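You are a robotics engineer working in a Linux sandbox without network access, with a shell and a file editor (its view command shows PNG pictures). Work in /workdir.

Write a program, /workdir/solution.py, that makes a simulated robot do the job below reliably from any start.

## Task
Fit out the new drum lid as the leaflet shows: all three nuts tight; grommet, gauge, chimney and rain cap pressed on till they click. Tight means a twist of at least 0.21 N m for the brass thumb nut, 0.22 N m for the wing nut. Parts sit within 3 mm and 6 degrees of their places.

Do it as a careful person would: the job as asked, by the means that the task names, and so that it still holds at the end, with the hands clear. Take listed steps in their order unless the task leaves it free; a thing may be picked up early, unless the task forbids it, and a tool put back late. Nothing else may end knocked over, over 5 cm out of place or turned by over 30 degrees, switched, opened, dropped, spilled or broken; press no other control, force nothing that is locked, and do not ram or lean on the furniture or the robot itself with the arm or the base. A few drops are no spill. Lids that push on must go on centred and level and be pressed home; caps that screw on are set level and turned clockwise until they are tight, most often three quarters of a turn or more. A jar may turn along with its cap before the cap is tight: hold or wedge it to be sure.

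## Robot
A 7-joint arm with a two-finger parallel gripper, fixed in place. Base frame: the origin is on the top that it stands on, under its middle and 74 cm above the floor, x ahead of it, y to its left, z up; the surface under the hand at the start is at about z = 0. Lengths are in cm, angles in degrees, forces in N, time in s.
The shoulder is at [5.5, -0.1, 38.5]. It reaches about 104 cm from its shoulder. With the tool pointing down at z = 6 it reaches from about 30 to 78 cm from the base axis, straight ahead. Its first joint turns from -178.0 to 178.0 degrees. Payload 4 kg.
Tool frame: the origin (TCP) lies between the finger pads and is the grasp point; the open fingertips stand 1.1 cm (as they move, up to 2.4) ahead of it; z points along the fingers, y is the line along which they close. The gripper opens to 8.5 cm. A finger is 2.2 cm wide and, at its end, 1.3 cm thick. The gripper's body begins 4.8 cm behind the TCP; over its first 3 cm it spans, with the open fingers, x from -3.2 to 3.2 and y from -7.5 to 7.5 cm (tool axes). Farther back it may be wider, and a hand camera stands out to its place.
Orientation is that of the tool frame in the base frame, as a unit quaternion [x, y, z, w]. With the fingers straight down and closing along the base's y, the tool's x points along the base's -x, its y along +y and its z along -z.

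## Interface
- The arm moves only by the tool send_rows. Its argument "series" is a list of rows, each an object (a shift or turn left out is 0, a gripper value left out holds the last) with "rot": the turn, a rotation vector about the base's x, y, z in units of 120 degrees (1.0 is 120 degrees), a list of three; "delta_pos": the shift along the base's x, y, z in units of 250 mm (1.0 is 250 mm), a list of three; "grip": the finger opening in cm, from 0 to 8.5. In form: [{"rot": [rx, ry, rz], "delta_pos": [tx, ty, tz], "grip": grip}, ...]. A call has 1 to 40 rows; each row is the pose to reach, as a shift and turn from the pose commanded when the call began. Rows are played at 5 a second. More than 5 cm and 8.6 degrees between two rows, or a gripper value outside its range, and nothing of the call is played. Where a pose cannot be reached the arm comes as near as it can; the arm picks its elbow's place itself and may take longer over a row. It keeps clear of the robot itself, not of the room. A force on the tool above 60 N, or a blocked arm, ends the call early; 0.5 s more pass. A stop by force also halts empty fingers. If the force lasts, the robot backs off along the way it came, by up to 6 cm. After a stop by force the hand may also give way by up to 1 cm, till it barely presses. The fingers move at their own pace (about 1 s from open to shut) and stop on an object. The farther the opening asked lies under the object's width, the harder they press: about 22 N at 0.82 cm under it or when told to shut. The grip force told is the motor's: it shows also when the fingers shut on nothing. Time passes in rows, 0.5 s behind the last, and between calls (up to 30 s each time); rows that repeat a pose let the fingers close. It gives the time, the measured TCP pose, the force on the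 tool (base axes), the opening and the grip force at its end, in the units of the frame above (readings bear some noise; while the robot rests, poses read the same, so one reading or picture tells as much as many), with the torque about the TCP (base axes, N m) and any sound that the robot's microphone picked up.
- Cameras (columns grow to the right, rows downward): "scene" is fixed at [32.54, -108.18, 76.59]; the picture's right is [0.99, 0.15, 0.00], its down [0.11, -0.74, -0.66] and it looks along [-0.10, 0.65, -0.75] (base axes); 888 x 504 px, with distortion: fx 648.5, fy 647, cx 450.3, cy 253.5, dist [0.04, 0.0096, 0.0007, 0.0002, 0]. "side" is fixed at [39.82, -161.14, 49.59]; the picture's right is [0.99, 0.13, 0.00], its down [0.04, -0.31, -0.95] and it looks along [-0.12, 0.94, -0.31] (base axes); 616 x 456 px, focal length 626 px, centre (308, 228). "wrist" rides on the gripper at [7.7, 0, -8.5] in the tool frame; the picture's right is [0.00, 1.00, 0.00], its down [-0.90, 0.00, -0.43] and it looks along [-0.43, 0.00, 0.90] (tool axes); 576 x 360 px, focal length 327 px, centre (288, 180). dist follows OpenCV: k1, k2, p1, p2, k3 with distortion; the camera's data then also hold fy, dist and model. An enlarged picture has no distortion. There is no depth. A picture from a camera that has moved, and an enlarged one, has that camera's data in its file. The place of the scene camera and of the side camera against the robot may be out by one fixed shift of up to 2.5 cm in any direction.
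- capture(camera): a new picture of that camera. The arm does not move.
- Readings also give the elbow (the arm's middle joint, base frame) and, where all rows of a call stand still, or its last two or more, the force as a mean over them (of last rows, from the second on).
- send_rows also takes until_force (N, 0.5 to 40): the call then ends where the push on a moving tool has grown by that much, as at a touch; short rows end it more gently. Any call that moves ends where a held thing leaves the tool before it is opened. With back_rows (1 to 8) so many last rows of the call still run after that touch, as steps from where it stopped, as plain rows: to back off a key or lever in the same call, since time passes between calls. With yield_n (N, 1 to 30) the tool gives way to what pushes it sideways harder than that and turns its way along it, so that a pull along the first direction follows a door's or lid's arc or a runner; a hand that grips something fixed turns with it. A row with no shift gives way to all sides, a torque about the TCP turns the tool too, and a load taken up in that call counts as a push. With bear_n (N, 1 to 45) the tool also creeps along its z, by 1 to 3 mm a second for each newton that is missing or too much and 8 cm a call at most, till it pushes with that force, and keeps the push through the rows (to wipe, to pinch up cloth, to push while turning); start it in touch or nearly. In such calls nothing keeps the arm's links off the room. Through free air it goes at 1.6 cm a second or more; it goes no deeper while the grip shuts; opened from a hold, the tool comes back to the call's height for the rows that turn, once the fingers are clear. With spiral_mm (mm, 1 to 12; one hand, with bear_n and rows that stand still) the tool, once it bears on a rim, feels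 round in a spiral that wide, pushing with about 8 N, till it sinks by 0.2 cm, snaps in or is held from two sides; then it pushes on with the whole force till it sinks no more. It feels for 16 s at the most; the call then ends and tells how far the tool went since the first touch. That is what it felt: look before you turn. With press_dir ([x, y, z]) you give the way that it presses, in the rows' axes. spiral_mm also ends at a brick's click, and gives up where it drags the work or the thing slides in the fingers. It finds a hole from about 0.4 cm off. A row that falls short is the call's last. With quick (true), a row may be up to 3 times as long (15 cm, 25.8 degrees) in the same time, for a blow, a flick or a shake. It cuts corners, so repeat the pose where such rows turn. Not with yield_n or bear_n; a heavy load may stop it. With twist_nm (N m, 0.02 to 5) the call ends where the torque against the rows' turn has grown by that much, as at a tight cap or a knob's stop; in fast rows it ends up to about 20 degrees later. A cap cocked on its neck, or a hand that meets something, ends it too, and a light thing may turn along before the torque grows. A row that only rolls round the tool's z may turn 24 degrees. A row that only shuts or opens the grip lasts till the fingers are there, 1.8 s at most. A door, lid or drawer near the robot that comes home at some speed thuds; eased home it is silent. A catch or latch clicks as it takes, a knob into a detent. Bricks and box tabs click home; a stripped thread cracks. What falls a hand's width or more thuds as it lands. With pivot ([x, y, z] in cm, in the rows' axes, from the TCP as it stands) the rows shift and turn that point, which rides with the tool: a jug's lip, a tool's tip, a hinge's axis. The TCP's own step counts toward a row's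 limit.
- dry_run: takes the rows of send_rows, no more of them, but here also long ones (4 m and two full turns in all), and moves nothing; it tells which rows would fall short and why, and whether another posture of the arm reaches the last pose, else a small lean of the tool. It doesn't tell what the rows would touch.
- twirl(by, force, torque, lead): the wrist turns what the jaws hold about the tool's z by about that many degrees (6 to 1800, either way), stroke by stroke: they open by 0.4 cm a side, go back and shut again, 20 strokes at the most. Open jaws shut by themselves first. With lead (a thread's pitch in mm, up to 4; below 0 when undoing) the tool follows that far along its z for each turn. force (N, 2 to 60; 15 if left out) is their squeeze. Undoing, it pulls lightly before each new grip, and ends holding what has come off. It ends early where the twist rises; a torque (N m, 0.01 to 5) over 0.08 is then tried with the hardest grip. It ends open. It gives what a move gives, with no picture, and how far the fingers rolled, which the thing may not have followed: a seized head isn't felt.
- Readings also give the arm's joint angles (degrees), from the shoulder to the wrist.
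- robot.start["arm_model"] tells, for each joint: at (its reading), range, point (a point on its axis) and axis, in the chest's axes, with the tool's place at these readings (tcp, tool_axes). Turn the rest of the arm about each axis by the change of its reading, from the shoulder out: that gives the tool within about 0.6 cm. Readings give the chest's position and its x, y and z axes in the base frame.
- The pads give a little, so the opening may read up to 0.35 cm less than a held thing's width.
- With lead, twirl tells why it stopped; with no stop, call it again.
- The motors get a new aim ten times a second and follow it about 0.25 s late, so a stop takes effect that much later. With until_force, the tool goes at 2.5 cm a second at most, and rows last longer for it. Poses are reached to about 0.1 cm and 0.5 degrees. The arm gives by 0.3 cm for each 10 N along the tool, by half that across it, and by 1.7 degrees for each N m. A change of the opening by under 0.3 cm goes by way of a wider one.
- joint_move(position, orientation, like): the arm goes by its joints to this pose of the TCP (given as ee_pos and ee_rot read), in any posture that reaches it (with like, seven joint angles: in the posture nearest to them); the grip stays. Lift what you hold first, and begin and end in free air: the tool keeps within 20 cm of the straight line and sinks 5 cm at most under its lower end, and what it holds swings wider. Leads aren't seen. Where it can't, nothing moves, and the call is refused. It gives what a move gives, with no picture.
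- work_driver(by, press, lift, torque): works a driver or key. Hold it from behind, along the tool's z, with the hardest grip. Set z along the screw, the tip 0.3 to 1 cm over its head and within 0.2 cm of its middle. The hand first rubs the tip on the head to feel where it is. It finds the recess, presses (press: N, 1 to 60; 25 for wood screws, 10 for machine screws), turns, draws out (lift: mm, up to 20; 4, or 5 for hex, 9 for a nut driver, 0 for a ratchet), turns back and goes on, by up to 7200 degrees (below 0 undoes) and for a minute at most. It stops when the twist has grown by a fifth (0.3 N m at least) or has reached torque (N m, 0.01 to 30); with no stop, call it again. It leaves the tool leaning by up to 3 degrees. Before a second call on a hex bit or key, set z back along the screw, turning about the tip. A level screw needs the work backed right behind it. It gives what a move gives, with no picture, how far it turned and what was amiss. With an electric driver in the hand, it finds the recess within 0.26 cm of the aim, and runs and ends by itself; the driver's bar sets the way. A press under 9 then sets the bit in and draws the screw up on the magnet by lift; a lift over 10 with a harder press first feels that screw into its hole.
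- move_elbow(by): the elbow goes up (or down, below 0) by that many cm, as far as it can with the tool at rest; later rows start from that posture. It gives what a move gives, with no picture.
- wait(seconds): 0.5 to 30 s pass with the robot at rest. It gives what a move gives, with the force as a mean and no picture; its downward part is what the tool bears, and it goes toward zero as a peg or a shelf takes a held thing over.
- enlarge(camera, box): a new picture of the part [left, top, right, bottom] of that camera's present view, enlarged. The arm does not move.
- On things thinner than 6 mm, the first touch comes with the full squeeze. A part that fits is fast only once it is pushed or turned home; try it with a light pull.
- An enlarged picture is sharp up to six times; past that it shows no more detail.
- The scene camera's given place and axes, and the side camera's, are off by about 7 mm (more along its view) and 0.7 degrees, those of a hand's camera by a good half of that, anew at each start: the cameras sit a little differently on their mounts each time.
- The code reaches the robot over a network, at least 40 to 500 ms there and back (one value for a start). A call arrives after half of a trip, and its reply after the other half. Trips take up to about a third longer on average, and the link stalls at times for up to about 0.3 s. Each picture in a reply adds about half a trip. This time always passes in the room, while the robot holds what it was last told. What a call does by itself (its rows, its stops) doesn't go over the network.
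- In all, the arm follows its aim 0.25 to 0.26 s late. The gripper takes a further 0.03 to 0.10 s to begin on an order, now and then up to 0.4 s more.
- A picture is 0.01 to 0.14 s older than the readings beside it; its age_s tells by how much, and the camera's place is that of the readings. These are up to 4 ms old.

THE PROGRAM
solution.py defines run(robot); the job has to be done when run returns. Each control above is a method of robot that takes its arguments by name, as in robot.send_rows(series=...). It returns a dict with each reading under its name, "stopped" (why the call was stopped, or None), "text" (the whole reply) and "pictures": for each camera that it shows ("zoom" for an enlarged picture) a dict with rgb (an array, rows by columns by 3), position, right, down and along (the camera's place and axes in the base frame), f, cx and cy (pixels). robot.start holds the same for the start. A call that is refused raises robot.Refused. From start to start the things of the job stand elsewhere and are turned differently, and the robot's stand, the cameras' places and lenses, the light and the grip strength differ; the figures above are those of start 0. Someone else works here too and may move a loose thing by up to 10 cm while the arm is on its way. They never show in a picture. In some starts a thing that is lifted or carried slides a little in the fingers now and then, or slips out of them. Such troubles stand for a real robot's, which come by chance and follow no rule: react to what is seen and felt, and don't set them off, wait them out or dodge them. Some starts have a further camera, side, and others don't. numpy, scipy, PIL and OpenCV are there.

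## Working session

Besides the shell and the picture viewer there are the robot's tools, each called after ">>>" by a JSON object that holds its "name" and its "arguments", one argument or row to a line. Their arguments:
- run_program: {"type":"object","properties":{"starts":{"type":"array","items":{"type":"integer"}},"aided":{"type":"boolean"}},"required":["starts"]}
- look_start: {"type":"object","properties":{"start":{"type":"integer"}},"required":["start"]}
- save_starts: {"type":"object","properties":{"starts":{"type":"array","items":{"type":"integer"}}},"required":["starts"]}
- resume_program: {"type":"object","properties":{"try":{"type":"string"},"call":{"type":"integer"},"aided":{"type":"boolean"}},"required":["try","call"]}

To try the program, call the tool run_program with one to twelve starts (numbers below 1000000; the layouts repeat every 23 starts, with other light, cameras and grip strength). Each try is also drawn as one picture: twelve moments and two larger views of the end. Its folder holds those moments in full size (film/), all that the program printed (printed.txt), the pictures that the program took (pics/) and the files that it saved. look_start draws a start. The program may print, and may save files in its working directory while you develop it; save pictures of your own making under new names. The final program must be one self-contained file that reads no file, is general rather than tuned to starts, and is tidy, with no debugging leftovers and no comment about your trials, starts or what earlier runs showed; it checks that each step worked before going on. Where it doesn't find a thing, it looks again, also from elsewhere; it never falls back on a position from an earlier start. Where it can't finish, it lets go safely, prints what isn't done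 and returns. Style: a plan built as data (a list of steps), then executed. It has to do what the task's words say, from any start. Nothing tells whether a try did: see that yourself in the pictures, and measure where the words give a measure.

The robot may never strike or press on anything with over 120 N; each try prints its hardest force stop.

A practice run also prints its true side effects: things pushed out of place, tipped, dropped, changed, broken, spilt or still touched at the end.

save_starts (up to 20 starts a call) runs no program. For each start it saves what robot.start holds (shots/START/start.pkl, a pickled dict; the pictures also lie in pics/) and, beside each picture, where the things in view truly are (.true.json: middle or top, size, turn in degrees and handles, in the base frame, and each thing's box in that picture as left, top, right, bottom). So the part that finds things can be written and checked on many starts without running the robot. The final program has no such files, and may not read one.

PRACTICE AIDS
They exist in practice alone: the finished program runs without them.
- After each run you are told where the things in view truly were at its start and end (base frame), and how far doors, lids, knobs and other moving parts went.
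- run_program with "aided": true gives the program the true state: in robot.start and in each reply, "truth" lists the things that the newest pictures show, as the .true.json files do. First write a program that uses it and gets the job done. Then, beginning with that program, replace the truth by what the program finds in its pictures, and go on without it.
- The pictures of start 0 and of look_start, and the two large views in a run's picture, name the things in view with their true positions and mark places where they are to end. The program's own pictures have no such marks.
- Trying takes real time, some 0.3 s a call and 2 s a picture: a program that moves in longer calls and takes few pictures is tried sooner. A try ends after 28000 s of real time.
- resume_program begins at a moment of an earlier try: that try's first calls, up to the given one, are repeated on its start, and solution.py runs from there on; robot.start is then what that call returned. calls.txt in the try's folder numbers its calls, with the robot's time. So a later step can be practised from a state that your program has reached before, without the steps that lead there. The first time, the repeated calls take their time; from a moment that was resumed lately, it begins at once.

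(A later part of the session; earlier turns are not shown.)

View /tmp/m.png

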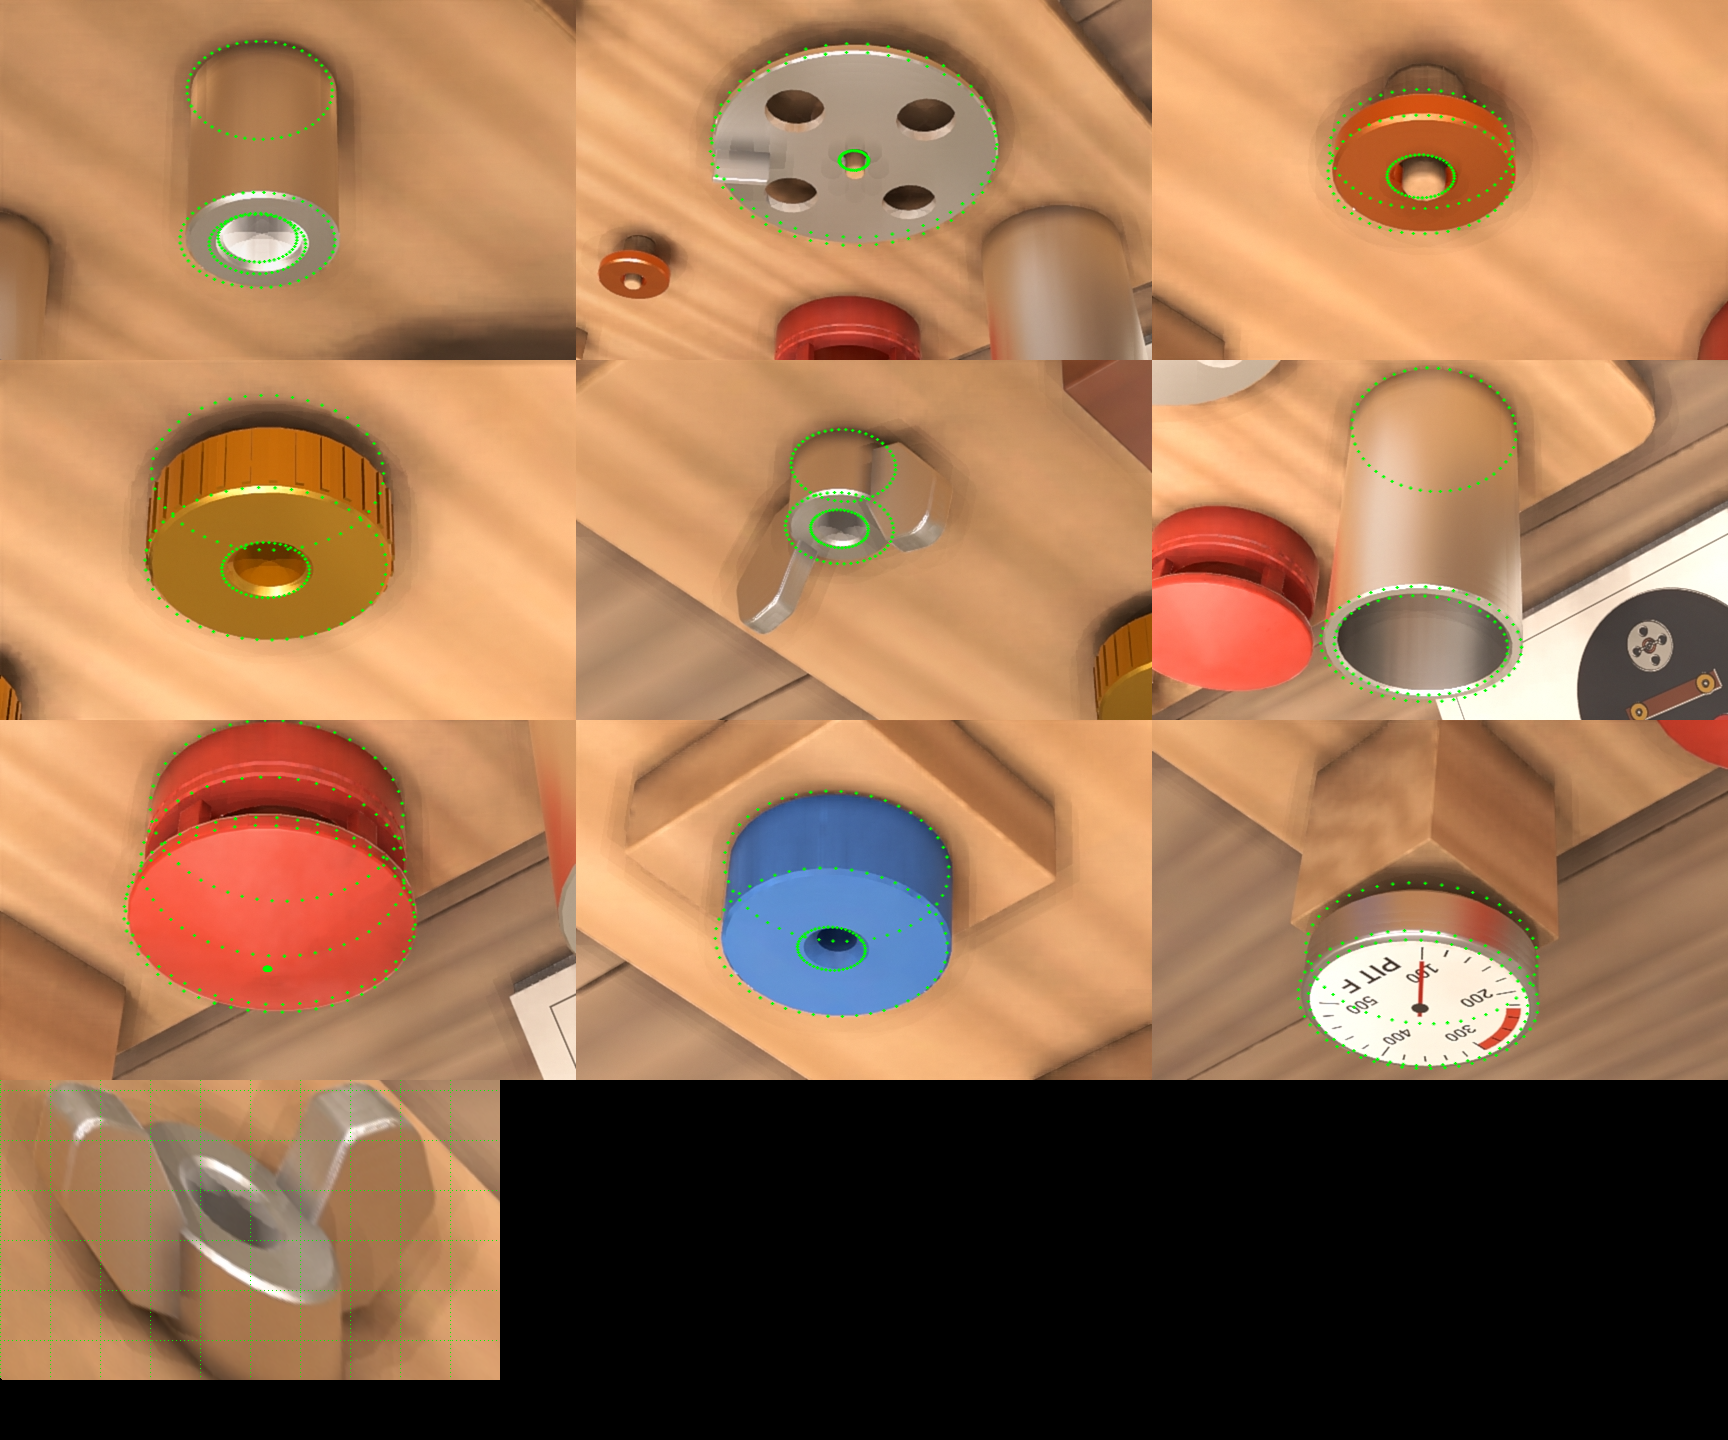

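```bash
cd /workdir; df -h . | tail -1; cat > dev/p1_motion.py <<'EOF'
import itertools
from dataclasses import dataclass, field

import cv2
import numpy as np
from scipy import ndimage
from scipy.optimize import least_squares
from scipy.spatial.transform import Rotation

UP = np.array([0.0, 0.0, 1.0])


# ---------------------------------------------------------------- geometry

def unit(v):
    return v / np.maximum(np.linalg.norm(v, axis=-1, keepdims=True), 1e-9)


def turn(rotvec):
    """Rotation matrix of a rotation vector given in degrees."""
    return Rotation.from_rotvec(rotvec, degrees=True).as_matrix()


def spin(angle):
    return turn(UP * angle)


def rotvec_of(matrix):
    return Rotation.from_matrix(matrix).as_rotvec(degrees=True)


def wrap(angle, period=360.0):
    return (angle + period / 2) % period - period / 2


def bearing(v):
    return float(np.degrees(np.arctan2(v[1], v[0])))


def at_height(p, z):
    return np.array([p[0], p[1], z])


def tool_axes(yaw, lean=0.0):
    """Fingers down, camera towards yaw; a positive lean swings the fingers towards yaw."""
    return spin(yaw) @ turn([0, -lean, 0]) @ np.diag([1.0, -1.0, -1.0])


def fingertip(opening):
    """How far the fingertips stand ahead of the TCP at this opening."""
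    return np.sqrt(5.7 ** 2 - (opening / 2 - 0.6) ** 2) - 3.3
EOF
cat > dev/rec.py <<'EOF'


# ---- development only: record every picture's circumstances
import pickle as _pickle
class Recorder:
    def __init__(s, robot):
        s._r = robot; s.start = robot.start; s.Refused = robot.Refused; s.last = robot.start; s.log = []; s.tag = ''
        s.calls = open('trace.txt', 'w')
    def __getattr__(s, name):
        def call(**kw):
            r = getattr(s._r, name)(**kw)
            if 'ee_pos' in r:
                s.last = r
                print(name, len(kw.get('series', [])), {k: v for k, v in kw.items() if k != 'series'}, 't', r['t'], r['ee_pos'], 'F', r.get('mean force', r['ft_force']), r['wrist_torque'], 'g', r['grip_width'], r['finger_force'], r['joint angles'], r.get('heard', ''), (r['stopped'] or '')[:60], [k for k in r if 'reach' in k], file=s.calls, flush=True)
            for cam, pic in r.get('pictures', {}).items():
                s.log.append(dict(tag=s.tag, cam=kw.get('camera'), pic={k: v for k, v in pic.items() if k != 'rgb'}, p=s.last['ee_pos'], q=s.last['ee_rot'], grip=s.last['grip_width'], truth=r.get('truth'), t=s.last['t']))
                print('picture', len(s.log) - 1, s.tag, file=s.calls, flush=True)
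                _pickle.dump(s.log, open('log.pkl', 'wb'))
            return r
        return call
EOF
cat dev/p1_motion.py dev/rec.py > solution.py; cat >> solution.py <<'EOF'
np.set_printoptions(suppress=True,precision=2)
CAM=np.array([7.7,0,-8.5]); AL=np.array([-.43,0,.903])
class Arm:
    def __init__(s,r): s.r=r
    p=property(lambda s:np.array(s.r.last['ee_pos'])); R=property(lambda s:Rotation.from_quat(s.r.last['ee_rot']).as_matrix()); w=property(lambda s:s.r.last['grip_width'])
    def rows(s,way,grip=None,step=4.5,hold=1):
        p,R=s.p,s.R; out=[]
        for q,S in way:
            S=R if S is None else S; w=rotvec_of(S@R.T); n=int(np.ceil(max(1e-3,np.linalg.norm(q-p)/step,np.linalg.norm(w)/8.3)))
            out+=[(p+(q-p)*k/n,turn(w*k/n)@R) for k in range(1,n+1)]; p,R=np.array(q),S
        out+=out[-1:]*hold
        return [dict(delta_pos=list((q-s.p)/25),rot=list(rotvec_of(S@s.R.T)/120),**({} if grip is None else dict(grip=grip))) for q,S in out]
    def go(s,p,R=None,**kw):
        r=s.r.send_rows(series=s.rows([(np.array(p,float),R)],**kw))
        if r['stopped']: print('  STOP',r['t'],s.p,r['stopped'][:50])
        return r
    def snap(s,tag,P=None,half=3):
        s.r.tag=tag
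        if P is None: return s.r.capture(camera='wrist')
        v=s.R.T@(P-s.p)-CAM; d=v@AL; u=288+327*v[1]/d; w=180+327*(v@[-.903,0,-.43])/d; h=max(30,327*half/d)
        return s.r.enlarge(camera='wrist',box=[int(max(0,u-1.6*h)),int(max(0,w-h)),int(min(576,u+1.6*h)),int(min(360,w+h))])
    def view(s,tag,P,yaw,lean,dist):
        R=tool_axes(yaw,lean); s.go(P-R@(CAM+dist*AL),R,hold=2,grip=8.5); return s.snap(tag)
G={'spacer':(1.8,1.1),'handle':(2.6,.1),'thumb':(2.9,.5),'disc':(7.4,-.15),'washer':(2.2,-.1),'wing':(1.45,.6),'grommet':(2.6,1),'gauge':(4.7,5),'chimney':(4.4,4.5),'cap':(5.5,.6)}
def run(robot):
    r=Recorder(robot); a=Arm(r); rng=np.random.default_rng(int(abs(a.p[0])*100))
    a.go(at_height(a.p,max(34,a.p[2])),hold=0); a.go([25,-45,34],tool_axes(-60))
    T=r.capture(camera='scene')['truth']
    L=np.array([t for t in T if t['name']=='new drum lid'][0]['centre']); L[2]=4.5; az=bearing(L)
    for dy,lean,d in ((-70,15,33),(0,0,33),(70,15,33),(0,15,21)): a.view('lid',L,az+dy,lean,d)
    seen={}
    for c in ([33,-54,1],[43,-60,1]):
        for t in a.view('board',np.array(c,float),-55,22,40)['truth']: seen[t['name'],round(t['centre'][0])]=t
    for name in rng.permutation(list(G))[:6]:
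        c=[t for t in seen.values() if name in t['name']]
        if not c: continue
        t=c[0]; w,bite=G[name]; foot=at_height(t['centre'],t['foot_top_z'][0]); far=np.hypot(*foot[:2])
        lean=34 if far>80 else 18 if name=='thumb' and far>76 else 0
        yaw={'handle':-45,'wing':-45,'disc':-135,'gauge':-90}.get(name,-60); R=tool_axes(yaw,lean)
        P=foot+UP*(bite+1.1*np.sin(np.radians(lean)))-R[:,2]*fingertip(w); mid=np.array(t['centre']); h=max(2.5,max(t['size'])*.65)
        a.go(at_height(a.p,max(a.p[2],18)),hold=0)
        a.go(P+UP*11-R[:,0]*7,R,grip=min(8.5,w+2),hold=2); q=a.snap('near1 '+name,mid,h)
        a.go(P+UP*8,R,hold=2); q=a.snap('near2 '+name,mid,h)
        now=[u for u in q['truth'] if u['name']==t['name'] and np.linalg.norm(np.array(u['centre'])-mid)<.25]
        if not now: print('MOVED',name,[u['centre'] for u in q['truth'] if u['name']==t['name']]); continue
        a.go(P,R,step=2,hold=2); a.go(P,R,hold=2); a.go(a.p,grip=0); rel=a.R.T@(mid-a.p)
        def state(tag):
            q=a.snap(tag+' '+name,a.p+a.R@rel,h); u=[u for u in q['truth'] if u['name']==t['name']]
            u=min(u,key=lambda u:np.linalg.norm(np.array(u['centre'])-a.p)) if u else None
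            print(tag,name,'g',a.w,*(('slide',a.R.T@(u['centre']-a.p)-rel,'tilt',u['tilt']) if u else ('gone',)))
        up=11-foot[2]; a.go(P+UP*up,step=3); state('lifted')
        if a.w<.3: continue
        H=at_height(L+[*rng.uniform(-4,4,2),0],a.p[2]); a.go(H,tool_axes(yaw+(0 if not lean else -40),lean),step=3); state('carried')
        if a.w<.3: continue
        k=rng.uniform(.1,.85); a.go(H+(P+UP*up-H)*k,step=3); state('back')
        a.go(a.p,grip=min(8.5,w+1)); a.go(a.p+UP*8,hold=0)
    for c in (L,[26,-46,1],[35,-56,1],[43,-60,1]): a.view('after',np.array(c,float),-55,22,38)
    r.tag='after'; r.capture(camera='scene')
EOF
```

```text
/dev/vda        252G  1.6G   80G   2% /
```

>>> {"name": "run_program", "arguments": {
  "starts": [1,2,3,4,5,6,7,8],
  "aided": true
}}

```text
start 1: the program ran to its end; ended at 142 s after 108 calls; force stops 0; side effects: none; picture: runs/010_start1/film.png
truly, at the start (base frame, cm): new drum lid middle [13.9, -33.3, 5.0], turned -46.0 degrees; steel spacer middle [28.3, -53.7, 2.2], turned -45.0 degrees; steel spacer middle [31.8, -57.3, 2.2], turned -45.0 degrees; wooden handle bar middle [28.6, -63.3, 2.8], turned -45.0 degrees; damper disc middle [36.1, -49.5, 2.9], turned -45.0 degrees; copper washer middle [42.4, -55.9, 2.2], turned -45.0 degrees; brass thumb nut middle [36.4, -61.9, 1.8], turned -45.0 degrees; brass thumb nut middle [41.0, -66.5, 1.8], turned -45.0 degrees; wing nut middle [37.5, -72.1, 2.1], turned -45.0 degrees; chimney pipe middle [41.4, -42.8, 4.5], turned -45.0 degrees; red rain cap middle [47.4, -48.8, 3.0], turned -45.0 degrees; blue grommet middle [48.1, -60.8, 2.4], turned -45.0 degrees; pit gauge middle [53.7, -55.2, 4.5], turned -45.0 degrees
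truly, at the end (base frame, cm): new drum lid middle [13.9, -33.3, 5.0], turned -46.0 degrees; steel spacer middle [17.3, -41.6, 5.7], turned -43.0 degrees; steel spacer middle [31.8, -57.3, 2.2], turned -45.0 degrees; wooden handle bar middle [20.2, -49.5, 4.1], turned -35.0 degrees; damper disc middle [36.1, -49.5, 2.9], turned -45.0 degrees; copper washer middle [42.4, -55.9, 2.2], turned -45.0 degrees; brass thumb nut middle [36.4, -61.9, 1.8], turned -45.0 degrees; brass thumb nut middle [41.0, -66.5, 1.8], turned -45.0 degrees; wing nut middle [24.4, -49.1, 0.7], turned 134.0 degrees; chimney pipe middle [41.4, -42.5, 4.5], turned -45.0 degrees; red rain cap middle [47.4, -48.8, 3.0], turned -45.0 degrees; blue grommet middle [31.6, -43.3, 1.4], turned 83.0 degrees; pit gauge middle [53.8, -55.1, 4.5], turned -45.0 degrees; hardware board middle [39.2, -56.9, 2.8], turned -45.0 degrees; leaflet middle [45.7, -24.7, 13.3], turned -46.0 degrees
lifted handle g 2.61 slide [0.02 0.06 0.  ] tilt 0
carried handle g 2.61 slide [0.03 0.04 0.03] tilt 1
back handle g 2.61 slide [ 0.06  0.02 -0.03] tilt 1
  STOP 54.2 [ 41.44 -42.79  17.63] stopped in row 5: the held thing left the tool; th
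lifted chimney g 0.04 slide [-0.27 -0.17  9.9 ] tilt 0
  STOP 66.6 [ 53.86 -55.08  18.07] stopped in row 5: the held thing left the tool; th
lifted gauge g 0.0 slide [0.01 0.15 9.54] tilt 0
lifted wing g 0.4 slide [0.31 0.05 0.2 ] tilt 0
carried wing g 0.4 slide [0.34 0.08 0.21] tilt 0
back wing g 0.4 slide [0.25 0.08 0.13] tilt 0
lifted grommet g 2.45 slide [ 0.04 -0.   -0.  ] tilt 0
carried grommet g 2.45 slide [ 0.09  0.01 -0.06] tilt 1
back grommet g 2.45 slide [ 0.04  0.05 -0.03] tilt 1
lifted spacer g 1.67 slide [ 0.11  0.6  -0.03] tilt 1
carried spacer g 1.67 slide [0.01 0.58 0.04] tilt 0
back spacer g 1.67 slide [0.12 0.58 0.11] tilt 0

start 2: the program ran to its end; ended at 147 s after 120 calls; force stops 0; side effects: none; picture: runs/010_start2/film.png
truly, at the start (base frame, cm): new drum lid middle [14.6, -34.7, 5.0], turned -45.0 degrees; steel spacer middle [28.3, -53.7, 2.2], turned -45.0 degrees; steel spacer middle [31.8, -57.3, 2.2], turned -45.0 degrees; wooden handle bar middle [28.6, -63.3, 2.8], turned -45.0 degrees; damper disc middle [36.1, -49.5, 2.9], turned -45.0 degrees; copper washer middle [42.4, -55.9, 2.2], turned -45.0 degrees; brass thumb nut middle [36.4, -61.9, 1.8], turned -45.0 degrees; brass thumb nut middle [41.0, -66.5, 1.8], turned -45.0 degrees; wing nut middle [37.5, -72.1, 2.1], turned -45.0 degrees; chimney pipe middle [41.4, -42.8, 4.5], turned -45.0 degrees; red rain cap middle [47.4, -48.8, 3.0], turned -45.0 degrees; blue grommet middle [48.1, -60.8, 2.4], turned -45.0 degrees; pit gauge middle [53.7, -55.2, 4.5], turned -45.0 degrees; leaflet middle [37.5, -16.4, 13.3], turned -44.0 degrees
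truly, at the end (base frame, cm): new drum lid middle [12.0, -32.4, 5.0], turned -46.0 degrees; steel spacer middle [20.1, -48.9, 0.8], turned 6.0 degrees; steel spacer middle [31.8, -57.3, 2.2], turned -45.0 degrees; wooden handle bar middle [28.6, -63.3, 2.8], turned -45.0 degrees; damper disc middle [26.4, -45.1, 2.3], turned 179.0 degrees; copper washer middle [28.4, -47.2, 0.9], turned 136.0 degrees; brass thumb nut middle [36.4, -61.9, 1.8], turned -45.0 degrees; brass thumb nut middle [41.0, -66.5, 1.8], turned -45.0 degrees; wing nut middle [37.4, -72.1, 2.1], turned -45.0 degrees; chimney pipe middle [41.4, -42.8, 4.5], turned -44.0 degrees; red rain cap middle [29.5, -43.9, 2.0], turned -49.0 degrees; blue grommet middle [27.3, -40.4, 1.2], turned -18.0 degrees; pit gauge middle [36.0, -43.9, 3.5], turned -87.0 degrees; hardware board middle [39.2, -56.9, 2.8], turned -45.0 degrees
truly, parts that move: brown takeout box left front ear turns from 90 (shut) to 0 (open) degrees: -0 at the start, -0 to -0 on the way, -0 at the end; brown takeout box right front ear turns from 90 (shut) to 0 (open) degrees: -0 at the start, -0 to -0 on the way, -0 at the end; brown takeout box front wall turns from 90 (shut) to 0 (open) degrees: 0 at the start, 0 to 0 on the way, 0 at the end
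lifted gauge g 4.61 slide [0.01 0.05 0.05] tilt 1
carried gauge g 4.61 slide [-0.08  0.05  0.  ] tilt 0
back gauge g 4.61 slide [-0.    0.07  0.03] tilt 0
lifted grommet g 2.49 slide [ 0.01  0.08 -0.01] tilt 0
carried grommet g 2.42 slide [ 0.5   0.04 -0.2 ] tilt 38
back grommet g 2.42 slide [ 0.44  0.08 -0.15] tilt 38
lifted cap g 5.56 slide [-0.    0.04  0.  ] tilt 0
carried cap g 5.56 slide [ 0.03 -0.   -0.04] tilt 0
back cap g 5.56 slide [-0.02  0.   -0.05] tilt 0
lifted spacer g 1.67 slide [-0.04  0.01  0.03] tilt 1
carried spacer g 1.67 slide [-0.09 -0.03  0.01] tilt 1
back spacer g 1.67 slide [-0.09 -0.02 -0.05] tilt 1
lifted washer g 2.07 slide [-0.01 -0.09 -0.02] tilt 1
carried washer g 2.07 slide [0.03 0.02 0.06] tilt 0
back washer g 2.07 slide [ 0.01  0.03 -0.03] tilt 0
lifted disc g 7.41 slide [0.06 0.04 0.03] tilt 1
carried disc g 7.41 slide [0.13 0.01 0.04] tilt 1
back disc g 7.41 slide [ 0.1  -0.04  0.05] tilt 1

start 3: the program ran to its end; ended at 89 s after 76 calls; force stops 0; side effects: none; picture: runs/010_start3/film.png
truly, at the start (base frame, cm): new drum lid middle [14.3, -31.7, 5.0], turned -44.0 degrees; steel spacer middle [28.3, -53.7, 2.2], turned -45.0 degrees; steel spacer middle [31.8, -57.3, 2.2], turned -45.0 degrees; wooden handle bar middle [28.6, -63.3, 2.8], turned -45.0 degrees; damper disc middle [36.1, -49.5, 2.9], turned -45.0 degrees; copper washer middle [42.4, -55.9, 2.2], turned -45.0 degrees; brass thumb nut middle [36.4, -61.9, 1.8], turned -45.0 degrees; brass thumb nut middle [41.0, -66.5, 1.8], turned -45.0 degrees; wing nut middle [37.5, -72.1, 2.1], turned -45.0 degrees; chimney pipe middle [41.4, -42.8, 4.5], turned -45.0 degrees; red rain cap middle [47.4, -48.8, 3.0], turned -45.0 degrees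; blue grommet middle [48.1, -60.8, 2.4], turned -45.0 degrees; pit gauge middle [53.7, -55.2, 4.5], turned -45.0 degrees; leaflet middle [44.0, -20.1, 13.3], turned -42.0 degrees; hardware board middle [39.2, -56.9, 2.8], turned -45.0 degrees
truly, at the end (base frame, cm): 
truly, parts that move: brown takeout box right inner wall turns from 90 (shut) to 0 (open) degrees: 0 at the start, 0 to 0 on the way, 0 at the end; brown takeout box front wall turns from 90 (shut) to 0 (open) degrees: 0 at the start, 0 to 0 on the way, 0 at the end; brown takeout box right front ear turns from 90 (shut) to 0 (open) degrees: -0 at the start, -0 to -0 on the way, -0 at the end; brown takeout box right outer wall turns from 90 (shut) to 0 (open) degrees: 0 at the start, 0 to 0 on the way, 0 at the end
lifted washer g 2.03 slide [ 0.06 -0.14  0.  ] tilt 0
carried washer g 2.03 slide [ 0.13 -0.11 -0.02] tilt 1
back washer g 2.03 slide [ 0.05 -0.05 -0.07] tilt 0
lifted disc g 7.4 slide [ 0.03 -0.04  0.07] tilt 1
carried disc g 7.4 slide [0.08 0.04 0.04] tilt 1
back disc g 7.4 slide [0.06 0.02 0.01] tilt 1
MOVED spacer []
MOVED handle []
MOVED grommet []
MOVED gauge []

start 4: the program ran to its end; ended at 154 s after 109 calls; force stops 0; side effects: none; picture: runs/010_start4/film.png
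truly, at the start (base frame, cm): new drum lid middle [14.8, -33.7, 5.0], turned -40.0 degrees; steel spacer middle [28.3, -53.7, 2.2], turned -45.0 degrees; steel spacer middle [31.8, -57.3, 2.2], turned -45.0 degrees; wooden handle bar middle [28.6, -63.3, 2.8], turned -45.0 degrees; damper disc middle [36.1, -49.5, 2.9], turned -45.0 degrees; copper washer middle [42.4, -55.9, 2.2], turned -45.0 degrees; brass thumb nut middle [36.4, -61.9, 1.8], turned -45.0 degrees; brass thumb nut middle [41.0, -66.5, 1.8], turned -45.0 degrees; wing nut middle [37.5, -72.1, 2.1], turned -45.0 degrees; chimney pipe middle [41.4, -42.8, 4.5], turned -45.0 degrees; red rain cap middle [47.4, -48.8, 3.0], turned -45.0 degrees; blue grommet middle [48.1, -60.8, 2.4], turned -45.0 degrees; pit gauge middle [53.7, -55.2, 4.5], turned -45.0 degrees; leaflet middle [46.3, -23.4, 13.3], turned -44.0 degrees
truly, at the end (base frame, cm): new drum lid middle [5.8, -26.5, 5.0], turned -42.0 degrees; steel spacer middle [21.9, -45.6, 0.8], turned 38.0 degrees; steel spacer middle [31.3, -57.4, 2.2], turned -45.0 degrees; wooden handle bar middle [28.1, -63.4, 2.8], turned -45.0 degrees; damper disc middle [36.4, -47.7, 2.9], turned -164.0 degrees; copper washer middle [26.5, -45.4, 1.0], turned 121.0 degrees; brass thumb nut middle [35.9, -62.0, 1.8], turned -45.0 degrees; brass thumb nut middle [40.5, -66.6, 1.8], turned -45.0 degrees; wing nut middle [26.4, -48.0, 0.7], turned -157.0 degrees; chimney pipe middle [40.8, -43.0, 4.5], turned -45.0 degrees; red rain cap middle [46.9, -49.0, 3.0], turned -45.0 degrees; blue grommet middle [39.2, -55.4, 2.0], turned -23.0 degrees; pit gauge middle [25.2, -30.5, 2.5], turned 128.0 degrees; hardware board middle [38.6, -57.1, 2.8], turned -45.0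 degrees; leaflet middle [46.3, -23.4, 13.3], turned -44.0 degrees
lifted grommet g 2.48 slide [ 0.01  0.09 -0.06] tilt 0
carried grommet g 2.38 slide [ 0.81  0.01 -0.71] tilt 30
back grommet g 2.38 slide [ 0.85 -0.01 -0.7 ] tilt 26
lifted spacer g 1.67 slide [-0.01 -0.09 -0.03] tilt 0
carried spacer g 1.67 slide [ 0.05 -0.04 -0.04] tilt 0
back spacer g 1.67 slide [-0.04 -0.02  0.01] tilt 0
lifted gauge g 4.66 slide [-0.16  0.08  0.04] tilt 0
carried gauge g 4.66 slide [-0.21  0.04  0.05] tilt 0
back gauge g 4.66 slide [-0.17  0.01  0.  ] tilt 0
lifted wing g 0.39 slide [0.22 0.03 0.18] tilt 0
carried wing g 0.39 slide [0.23 0.12 0.14] tilt 1
back wing g 0.39 slide [0.28 0.11 0.14] tilt 1
lifted washer g 0.38 slide [-0.03 -0.1   0.05] tilt 89
carried washer g 0.38 slide [-0.   -0.2   0.07] tilt 89
back washer g 0.38 slide [-0.05 -0.2   0.09] tilt 90
MOVED handle [[28.1, -63.4, 2.8]]

start 5: the program ran to its end; ended at 145 s after 120 calls; force stops 0; side effects: none; picture: runs/010_start5/film.png
truly, at the start (base frame, cm): new drum lid middle [14.9, -32.6, 5.0], turned -49.0 degrees; steel spacer middle [28.3, -53.7, 2.2], turned -45.0 degrees; steel spacer middle [31.8, -57.3, 2.2], turned -45.0 degrees; wooden handle bar middle [28.6, -63.3, 2.8], turned -45.0 degrees; damper disc middle [36.1, -49.5, 2.9], turned -45.0 degrees; copper washer middle [42.4, -55.9, 2.2], turned -45.0 degrees; brass thumb nut middle [36.4, -61.9, 1.8], turned -45.0 degrees; brass thumb nut middle [41.0, -66.5, 1.8], turned -45.0 degrees; wing nut middle [37.5, -72.1, 2.1], turned -45.0 degrees; chimney pipe middle [41.4, -42.8, 4.5], turned -45.0 degrees; red rain cap middle [47.4, -48.8, 3.0], turned -45.0 degrees; blue grommet middle [48.1, -60.8, 2.4],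 turned -45.0 degrees; pit gauge middle [53.7, -55.2, 4.5], turned -45.0 degrees; hardware board middle [39.2, -56.9, 2.8], turned -45.0 degrees; leaflet middle [44.1, -19.8, 13.3], turned -48.0 degrees
truly, at the end (base frame, cm): new drum lid middle [9.3, -27.4, 5.0], turned -52.0 degrees; steel spacer middle [28.3, -53.7, 2.2], turned -45.0 degrees; steel spacer middle [31.8, -57.3, 2.2], turned -45.0 degrees; wooden handle bar middle [28.6, -63.3, 2.8], turned -45.0 degrees; damper disc middle [27.0, -37.7, 0.7], turned 6.0 degrees; copper washer middle [31.0, -46.9, 1.2], turned 175.0 degrees; brass thumb nut middle [32.0, -57.3, 4.2], turned -30.0 degrees; brass thumb nut middle [41.0, -66.5, 1.8], turned -45.0 degrees; wing nut middle [37.5, -72.1, 2.1], turned -45.0 degrees; chimney pipe middle [36.4, -30.3, 2.2], turned 73.0 degrees; red rain cap middle [47.4, -48.8, 3.0], turned -45.0 degrees; blue grommet middle [22.2, -41.1, 1.0], turned -152.0 degrees; pit gauge middle [27.6, -20.9, 1.3], turned -104.0 degrees; hardware board middle [39.2, -56.9, 2.8], turned -45.0 degrees; leaflet middle [44.1, -19.8, 13.3], turned -48.0 degrees
lifted chimney g 4.26 slide [-0.05 -0.06  0.51] tilt 0
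carried chimney g 4.26 slide [-0.02 -0.05  0.5 ] tilt 0
back chimney g 4.26 slide [ 0.01 -0.06  0.44] tilt 0
lifted thumb g 2.8 slide [-0.05  0.02  0.02] tilt 1
carried thumb g 2.8 slide [0.09 0.02 0.07] tilt 1
back thumb g 2.8 slide [0.   0.06 0.04] tilt 1
lifted washer g 2.05 slide [-0.01 -0.06  0.02] tilt 0
carried washer g 2.05 slide [ 0.02 -0.04  0.05] tilt 1
back washer g 2.05 slide [ 0.02 -0.1   0.01] tilt 0
lifted grommet g 2.52 slide [0.   0.04 0.04] tilt 0
carried grommet g 2.4 slide [ 0.07  0.05 -0.  ] tilt 2
back grommet g 2.4 slide [ 0.13  0.03 -0.02] tilt 2
lifted gauge g 4.66 slide [-0.12  0.01  0.05] tilt 1
carried gauge g 4.66 slide [-0.13 -0.02  0.09] tilt 0
back gauge g 4.66 slide [-0.18  0.02  0.05] tilt 0
lifted disc g 7.4 slide [0.04 0.02 0.06] tilt 0
carried disc g 7.4 slide [0.01 0.04 0.06] tilt 0
back disc g 7.4 slide [ 0.04 -0.02  0.07] tilt 0

start 6: the program ran to its end; ended at 128 s after 97 calls; force stops 0; side effects: none; picture: runs/010_start6/film.png
truly, at the start (base frame, cm): new drum lid middle [14.5, -33.4, 5.0], turned -46.0 degrees; steel spacer middle [28.3, -53.7, 2.2], turned -45.0 degrees; steel spacer middle [31.8, -57.3, 2.2], turned -45.0 degrees; wooden handle bar middle [28.6, -63.3, 2.8], turned -45.0 degrees; damper disc middle [36.1, -49.5, 2.9], turned -45.0 degrees; copper washer middle [42.4, -55.9, 2.2], turned -45.0 degrees; brass thumb nut middle [36.4, -61.9, 1.8], turned -45.0 degrees; brass thumb nut middle [41.0, -66.5, 1.8], turned -45.0 degrees; wing nut middle [37.5, -72.1, 2.1], turned -45.0 degrees; chimney pipe middle [41.4, -42.8, 4.5], turned -45.0 degrees; red rain cap middle [47.4, -48.8, 3.0], turned -45.0 degrees; blue grommet middle [48.1, -60.8, 2.4], turned -45.0 degrees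; pit gauge middle [53.7, -55.2, 4.5], turned -45.0 degrees; leaflet middle [44.0, -21.0, 13.3], turned -46.0 degrees; hardware board middle [39.2, -56.9, 2.8], turned -45.0 degrees
truly, at the end (base frame, cm): new drum lid middle [14.5, -33.4, 5.0], turned -46.0 degrees; steel spacer middle [14.9, -39.4, 5.7], turned -54.0 degrees; steel spacer middle [31.8, -57.3, 2.2], turned -45.0 degrees; wooden handle bar middle [28.6, -63.3, 2.8], turned -45.0 degrees; damper disc middle [37.8, -49.9, 3.0], turned -39.0 degrees; copper washer middle [42.3, -55.9, 2.4], turned -50.0 degrees; brass thumb nut middle [36.4, -61.9, 1.8], turned -45.0 degrees; brass thumb nut middle [41.0, -66.5, 1.8], turned -45.0 degrees; wing nut middle [29.2, -56.7, 2.1], turned -59.0 degrees; chimney pipe middle [38.3, -43.1, 4.5], turned -45.0 degrees; red rain cap middle [47.3, -48.0, 3.0], turned -52.0 degrees; blue grommet middle [48.1, -60.8, 2.4], turned -45.0 degrees; pit gauge middle [42.9, -55.1, 2.3], turned 88.0 degrees; hardware board middle [39.2, -56.9, 2.8], turned -45.0 degrees; leaflet middle [44.0, -21.0, 13.3], turned -46.0 degrees
lifted gauge g 4.6 slide [-0.08 -0.12  0.09] tilt 0
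carried gauge g 4.6 slide [-0.04 -0.21  0.02] tilt 1
back gauge g 4.6 slide [-0.01 -0.13  0.07] tilt 1
lifted wing g 0.38 slide [0.25 0.01 0.09] tilt 0
carried wing g 0.38 slide [ 0.21 -0.02  0.22] tilt 0
back wing g 0.38 slide [0.25 0.01 0.17] tilt 0
lifted handle g 0.01 slide [-0.49  0.29  1.75] tilt 0
lifted washer g 0.0 slide [ 0.37 -0.7   7.04] tilt 20
lifted spacer g 1.68 slide [ 0.03  0.03 -0.04] tilt 1
carried spacer g 1.68 slide [0.08 0.07 0.01] tilt 0
back spacer g 1.68 slide [ 0.01 -0.03  0.03] tilt 0
MOVED disc [[37.8, -49.9, 3.0]]

start 7: the program ran to its end; ended at 169 s after 114 calls; force stops 0; side effects: none; picture: runs/010_start7/film.png
truly, at the start (base frame, cm): new drum lid middle [15.5, -33.7, 5.0], turned -51.0 degrees; steel spacer middle [28.3, -53.7, 2.2], turned -45.0 degrees; steel spacer middle [31.8, -57.3, 2.2], turned -45.0 degrees; wooden handle bar middle [28.6, -63.3, 2.8], turned -45.0 degrees; damper disc middle [36.1, -49.5, 2.9], turned -45.0 degrees; copper washer middle [42.4, -55.9, 2.2], turned -45.0 degrees; brass thumb nut middle [36.4, -61.9, 1.8], turned -45.0 degrees; brass thumb nut middle [41.0, -66.5, 1.8], turned -45.0 degrees; wing nut middle [37.5, -72.1, 2.1], turned -45.0 degrees; chimney pipe middle [41.4, -42.8, 4.5], turned -45.0 degrees; red rain cap middle [47.4, -48.8, 3.0], turned -45.0 degrees; blue grommet middle [48.1, -60.8, 2.4], turned -45.0 degrees; pit gauge middle [53.7, -55.2, 4.5], turned -45.0 degrees
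truly, at the end (base frame, cm): new drum lid middle [15.5, -33.7, 5.0], turned -51.0 degrees; steel spacer middle [28.3, -53.7, 2.2], turned -45.0 degrees; steel spacer middle [31.8, -57.3, 2.2], turned -45.0 degrees; wooden handle bar middle [28.6, -63.3, 2.8], turned -45.0 degrees; damper disc middle [14.3, -36.9, 5.2], turned -45.0 degrees; copper washer middle [42.4, -55.9, 2.2], turned -45.0 degrees; brass thumb nut middle [29.2, -46.5, 1.0], turned 8.0 degrees; brass thumb nut middle [41.0, -66.5, 1.8], turned -45.0 degrees; wing nut middle [24.2, -50.1, 0.7], turned -120.0 degrees; chimney pipe middle [41.4, -42.8, 4.5], turned -45.0 degrees; red rain cap middle [16.6, -36.0, 6.8], turned -47.0 degrees; blue grommet middle [31.5, -43.8, 1.2], turned -38.0 degrees; pit gauge middle [53.8, -55.1, 4.5], turned -45.0 degrees; hardware board middle [39.2, -56.9, 2.8], turned -45.0 degrees; leaflet middle [44.7, -20.1, 13.3], turned -45.0 degrees
lifted grommet g 2.46 slide [0.09 0.12 0.03] tilt 2
carried grommet g 2.46 slide [0.08 0.05 0.01] tilt 0
back grommet g 2.46 slide [ 0.04  0.1  -0.01] tilt 1
lifted wing g 0.42 slide [0.35 0.1  0.18] tilt 0
carried wing g 0.42 slide [0.35 0.04 0.26] tilt 0
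back wing g 0.42 slide [0.32 0.01 0.24] tilt 0
lifted disc g 7.41 slide [0.07 0.03 0.04] tilt 0
carried disc g 7.41 slide [0.02 0.01 0.03] tilt 0
back disc g 7.41 slide [0.09 0.06 0.04] tilt 0
lifted thumb g 2.65 slide [ 0.07  0.07 -0.05] tilt 1
carried thumb g 2.65 slide [0.04 0.02 0.  ] tilt 1
back thumb g 2.65 slide [0.05 0.03 0.  ] tilt 1
lifted cap g 5.55 slide [-0.04 -0.06  0.04] tilt 0
carried cap g 5.55 slide [ 0.01 -0.06  0.02] tilt 0
back cap g 5.55 slide [-0.07 -0.09 -0.02] tilt 1
lifted handle g 0.01 slide [-0.23  0.02  1.16] tilt 0

start 8: the program ran to its end; ended at 186 s after 114 calls; force stops 0; side effects: none; picture: runs/010_start8/film.png
truly, at the start (base frame, cm): new drum lid middle [15.1, -33.2, 5.0], turned -44.0 degrees; steel spacer middle [28.3, -53.7, 2.2], turned -45.0 degrees; steel spacer middle [31.8, -57.3, 2.2], turned -45.0 degrees; wooden handle bar middle [28.6, -63.3, 2.8], turned -45.0 degrees; damper disc middle [36.1, -49.5, 2.9], turned -45.0 degrees; copper washer middle [42.4, -55.9, 2.2], turned -45.0 degrees; brass thumb nut middle [36.4, -61.9, 1.8], turned -45.0 degrees; brass thumb nut middle [41.0, -66.5, 1.8], turned -45.0 degrees; wing nut middle [37.5, -72.1, 2.1], turned -45.0 degrees; chimney pipe middle [41.4, -42.8, 4.5], turned -45.0 degrees; red rain cap middle [47.4, -48.8, 3.0], turned -45.0 degrees; blue grommet middle [48.1, -60.8, 2.4], turned -45.0 degrees; pit gauge middle [53.7, -55.2, 4.5], turned -45.0 degrees; leaflet middle [47.6, -23.0, 13.3], turned -43.0 degrees
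truly, at the end (base frame, cm): new drum lid middle [15.1, -33.2, 5.0], turned -44.0 degrees; steel spacer middle [21.5, -44.3, 5.7], turned -21.0 degrees; steel spacer middle [31.8, -57.3, 2.2], turned -45.0 degrees; wooden handle bar middle [28.6, -63.3, 2.8], turned -45.0 degrees; damper disc middle [23.2, -37.8, 5.6], turned -53.0 degrees; copper washer middle [23.4, -37.6, 4.7], turned -20.0 degrees; brass thumb nut middle [36.4, -61.9, 1.8], turned -45.0 degrees; brass thumb nut middle [41.0, -66.5, 1.8], turned -45.0 degrees; wing nut middle [31.1, -59.2, 2.1], turned 104.0 degrees; chimney pipe middle [41.3, -42.8, 4.5], turned -45.0 degrees; red rain cap middle [45.8, -53.1, 3.0], turned 134.0 degrees; blue grommet middle [48.1, -60.8, 2.4], turned -46.0 degrees; pit gauge middle [53.7, -55.1, 4.5], turned -45.0 degrees; hardware board middle [39.2, -56.9, 2.8], turned -45.0 degrees; leaflet middle [47.6, -23.0, 13.3], turned -43.0 degrees
lifted washer g 2.04 slide [0.09 0.03 0.  ] tilt 0
carried washer g 2.04 slide [0.08 0.08 0.01] tilt 0
back washer g 2.04 slide [ 0.07  0.06 -0.01] tilt 1
lifted spacer g 1.73 slide [-0.02  0.07  0.01] tilt 0
carried spacer g 1.73 slide [-0.01  0.1   0.  ] tilt 1
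back spacer g 1.73 slide [-0.05  0.05 -0.06] tilt 0
lifted cap g 5.59 slide [-0.05  0.02 -0.01] tilt 0
carried cap g 5.59 slide [-0.03 -0.03  0.03] tilt 1
back cap g 5.59 slide [-0.06  0.01  0.03] tilt 0
lifted disc g 7.38 slide [ 0.09 -0.07  0.02] tilt 0
carried disc g 7.38 slide [ 0.   -0.02  0.15] tilt 0
back disc g 7.38 slide [ 0.03 -0.03  0.02] tilt 0
lifted grommet g 0.0 slide [-0.13  0.32  8.58] tilt 0
lifted wing g 0.39 slide [0.4  0.07 0.26] tilt 1
carried wing g 0.39 slide [0.34 0.1  0.23] tilt 1
back wing g 0.39 slide [ 0.32 -0.    0.26] tilt 1
```

```bash
cd /workdir; for d in runs/01[0-7]_*; do echo $d; grep -v "slide \[[ -]0.[01]* *[ -]0.[01][0-9]* *[ -]0.[01][0-9]* *\] tilt [01]$" $d/printed.txt | cut -c1-120 | grep -v "^$" | awk '!(/slide/ && /tilt [01]$/ && !/[1-9]\.[0-9]* .*\]|0\.[2-9].*\]/)' ; done | python3 -c "
import sys,re
for l in sys.stdin:
    m=re.search(r'slide \[(.*)\] tilt (\d+)',l)
    if m and max(abs(float(x)) for x in m.group(1).split())<.17 and int(m.group(2))<2: continue
    print(l,end='')
"
```

```text
runs/010_start1
  STOP 54.2 [ 41.44 -42.79  17.63] stopped in row 5: the held thing left the tool; th
lifted chimney g 0.04 slide [-0.27 -0.17  9.9 ] tilt 0
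  STOP 66.6 [ 53.86 -55.08  18.07] stopped in row 5: the held thing left the tool; th
lifted wing g 0.4 slide [0.31 0.05 0.2 ] tilt 0
carried wing g 0.4 slide [0.34 0.08 0.21] tilt 0
back wing g 0.4 slide [0.25 0.08 0.13] tilt 0
lifted spacer g 1.67 slide [ 0.11  0.6  -0.03] tilt 1
carried spacer g 1.67 slide [0.01 0.58 0.04] tilt 0
back spacer g 1.67 slide [0.12 0.58 0.11] tilt 0
runs/010_start2
carried grommet g 2.42 slide [ 0.5   0.04 -0.2 ] tilt 38
back grommet g 2.42 slide [ 0.44  0.08 -0.15] tilt 38
runs/010_start3
MOVED spacer []
MOVED handle []
MOVED grommet []
MOVED gauge []
runs/010_start4
carried grommet g 2.38 slide [ 0.81  0.01 -0.71] tilt 30
back grommet g 2.38 slide [ 0.85 -0.01 -0.7 ] tilt 26
carried gauge g 4.66 slide [-0.21  0.04  0.05] tilt 0
back gauge g 4.66 slide [-0.17  0.01  0.  ] tilt 0
lifted wing g 0.39 slide [0.22 0.03 0.18] tilt 0
carried wing g 0.39 slide [0.23 0.12 0.14] tilt 1
back wing g 0.39 slide [0.28 0.11 0.14] tilt 1
lifted washer g 0.38 slide [-0.03 -0.1   0.05] tilt 89
carried washer g 0.38 slide [-0.   -0.2   0.07] tilt 89
back washer g 0.38 slide [-0.05 -0.2   0.09] tilt 90
MOVED handle [[28.1, -63.4, 2.8]]
runs/010_start5
lifted chimney g 4.26 slide [-0.05 -0.06  0.51] tilt 0
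carried chimney g 4.26 slide [-0.02 -0.05  0.5 ] tilt 0
back chimney g 4.26 slide [ 0.01 -0.06  0.44] tilt 0
carried grommet g 2.4 slide [ 0.07  0.05 -0.  ] tilt 2
back grommet g 2.4 slide [ 0.13  0.03 -0.02] tilt 2
back gauge g 4.66 slide [-0.18  0.02  0.05] tilt 0
runs/010_start6
carried gauge g 4.6 slide [-0.04 -0.21  0.02] tilt 1
lifted wing g 0.38 slide [0.25 0.01 0.09] tilt 0
carried wing g 0.38 slide [ 0.21 -0.02  0.22] tilt 0
back wing g 0.38 slide [0.25 0.01 0.17] tilt 0
lifted handle g 0.01 slide [-0.49  0.29  1.75] tilt 0
lifted washer g 0.0 slide [ 0.37 -0.7   7.04] tilt 20
MOVED disc [[37.8, -49.9, 3.0]]
runs/010_start7
lifted grommet g 2.46 slide [0.09 0.12 0.03] tilt 2
lifted wing g 0.42 slide [0.35 0.1  0.18] tilt 0
carried wing g 0.42 slide [0.35 0.04 0.26] tilt 0
back wing g 0.42 slide [0.32 0.01 0.24] tilt 0
lifted handle g 0.01 slide [-0.23  0.02  1.16] tilt 0
runs/010_start8
lifted grommet g 0.0 slide [-0.13  0.32  8.58] tilt 0
lifted wing g 0.39 slide [0.4  0.07 0.26] tilt 1
carried wing g 0.39 slide [0.34 0.1  0.23] tilt 1
back wing g 0.39 slide [ 0.32 -0.    0.26] tilt 1
```

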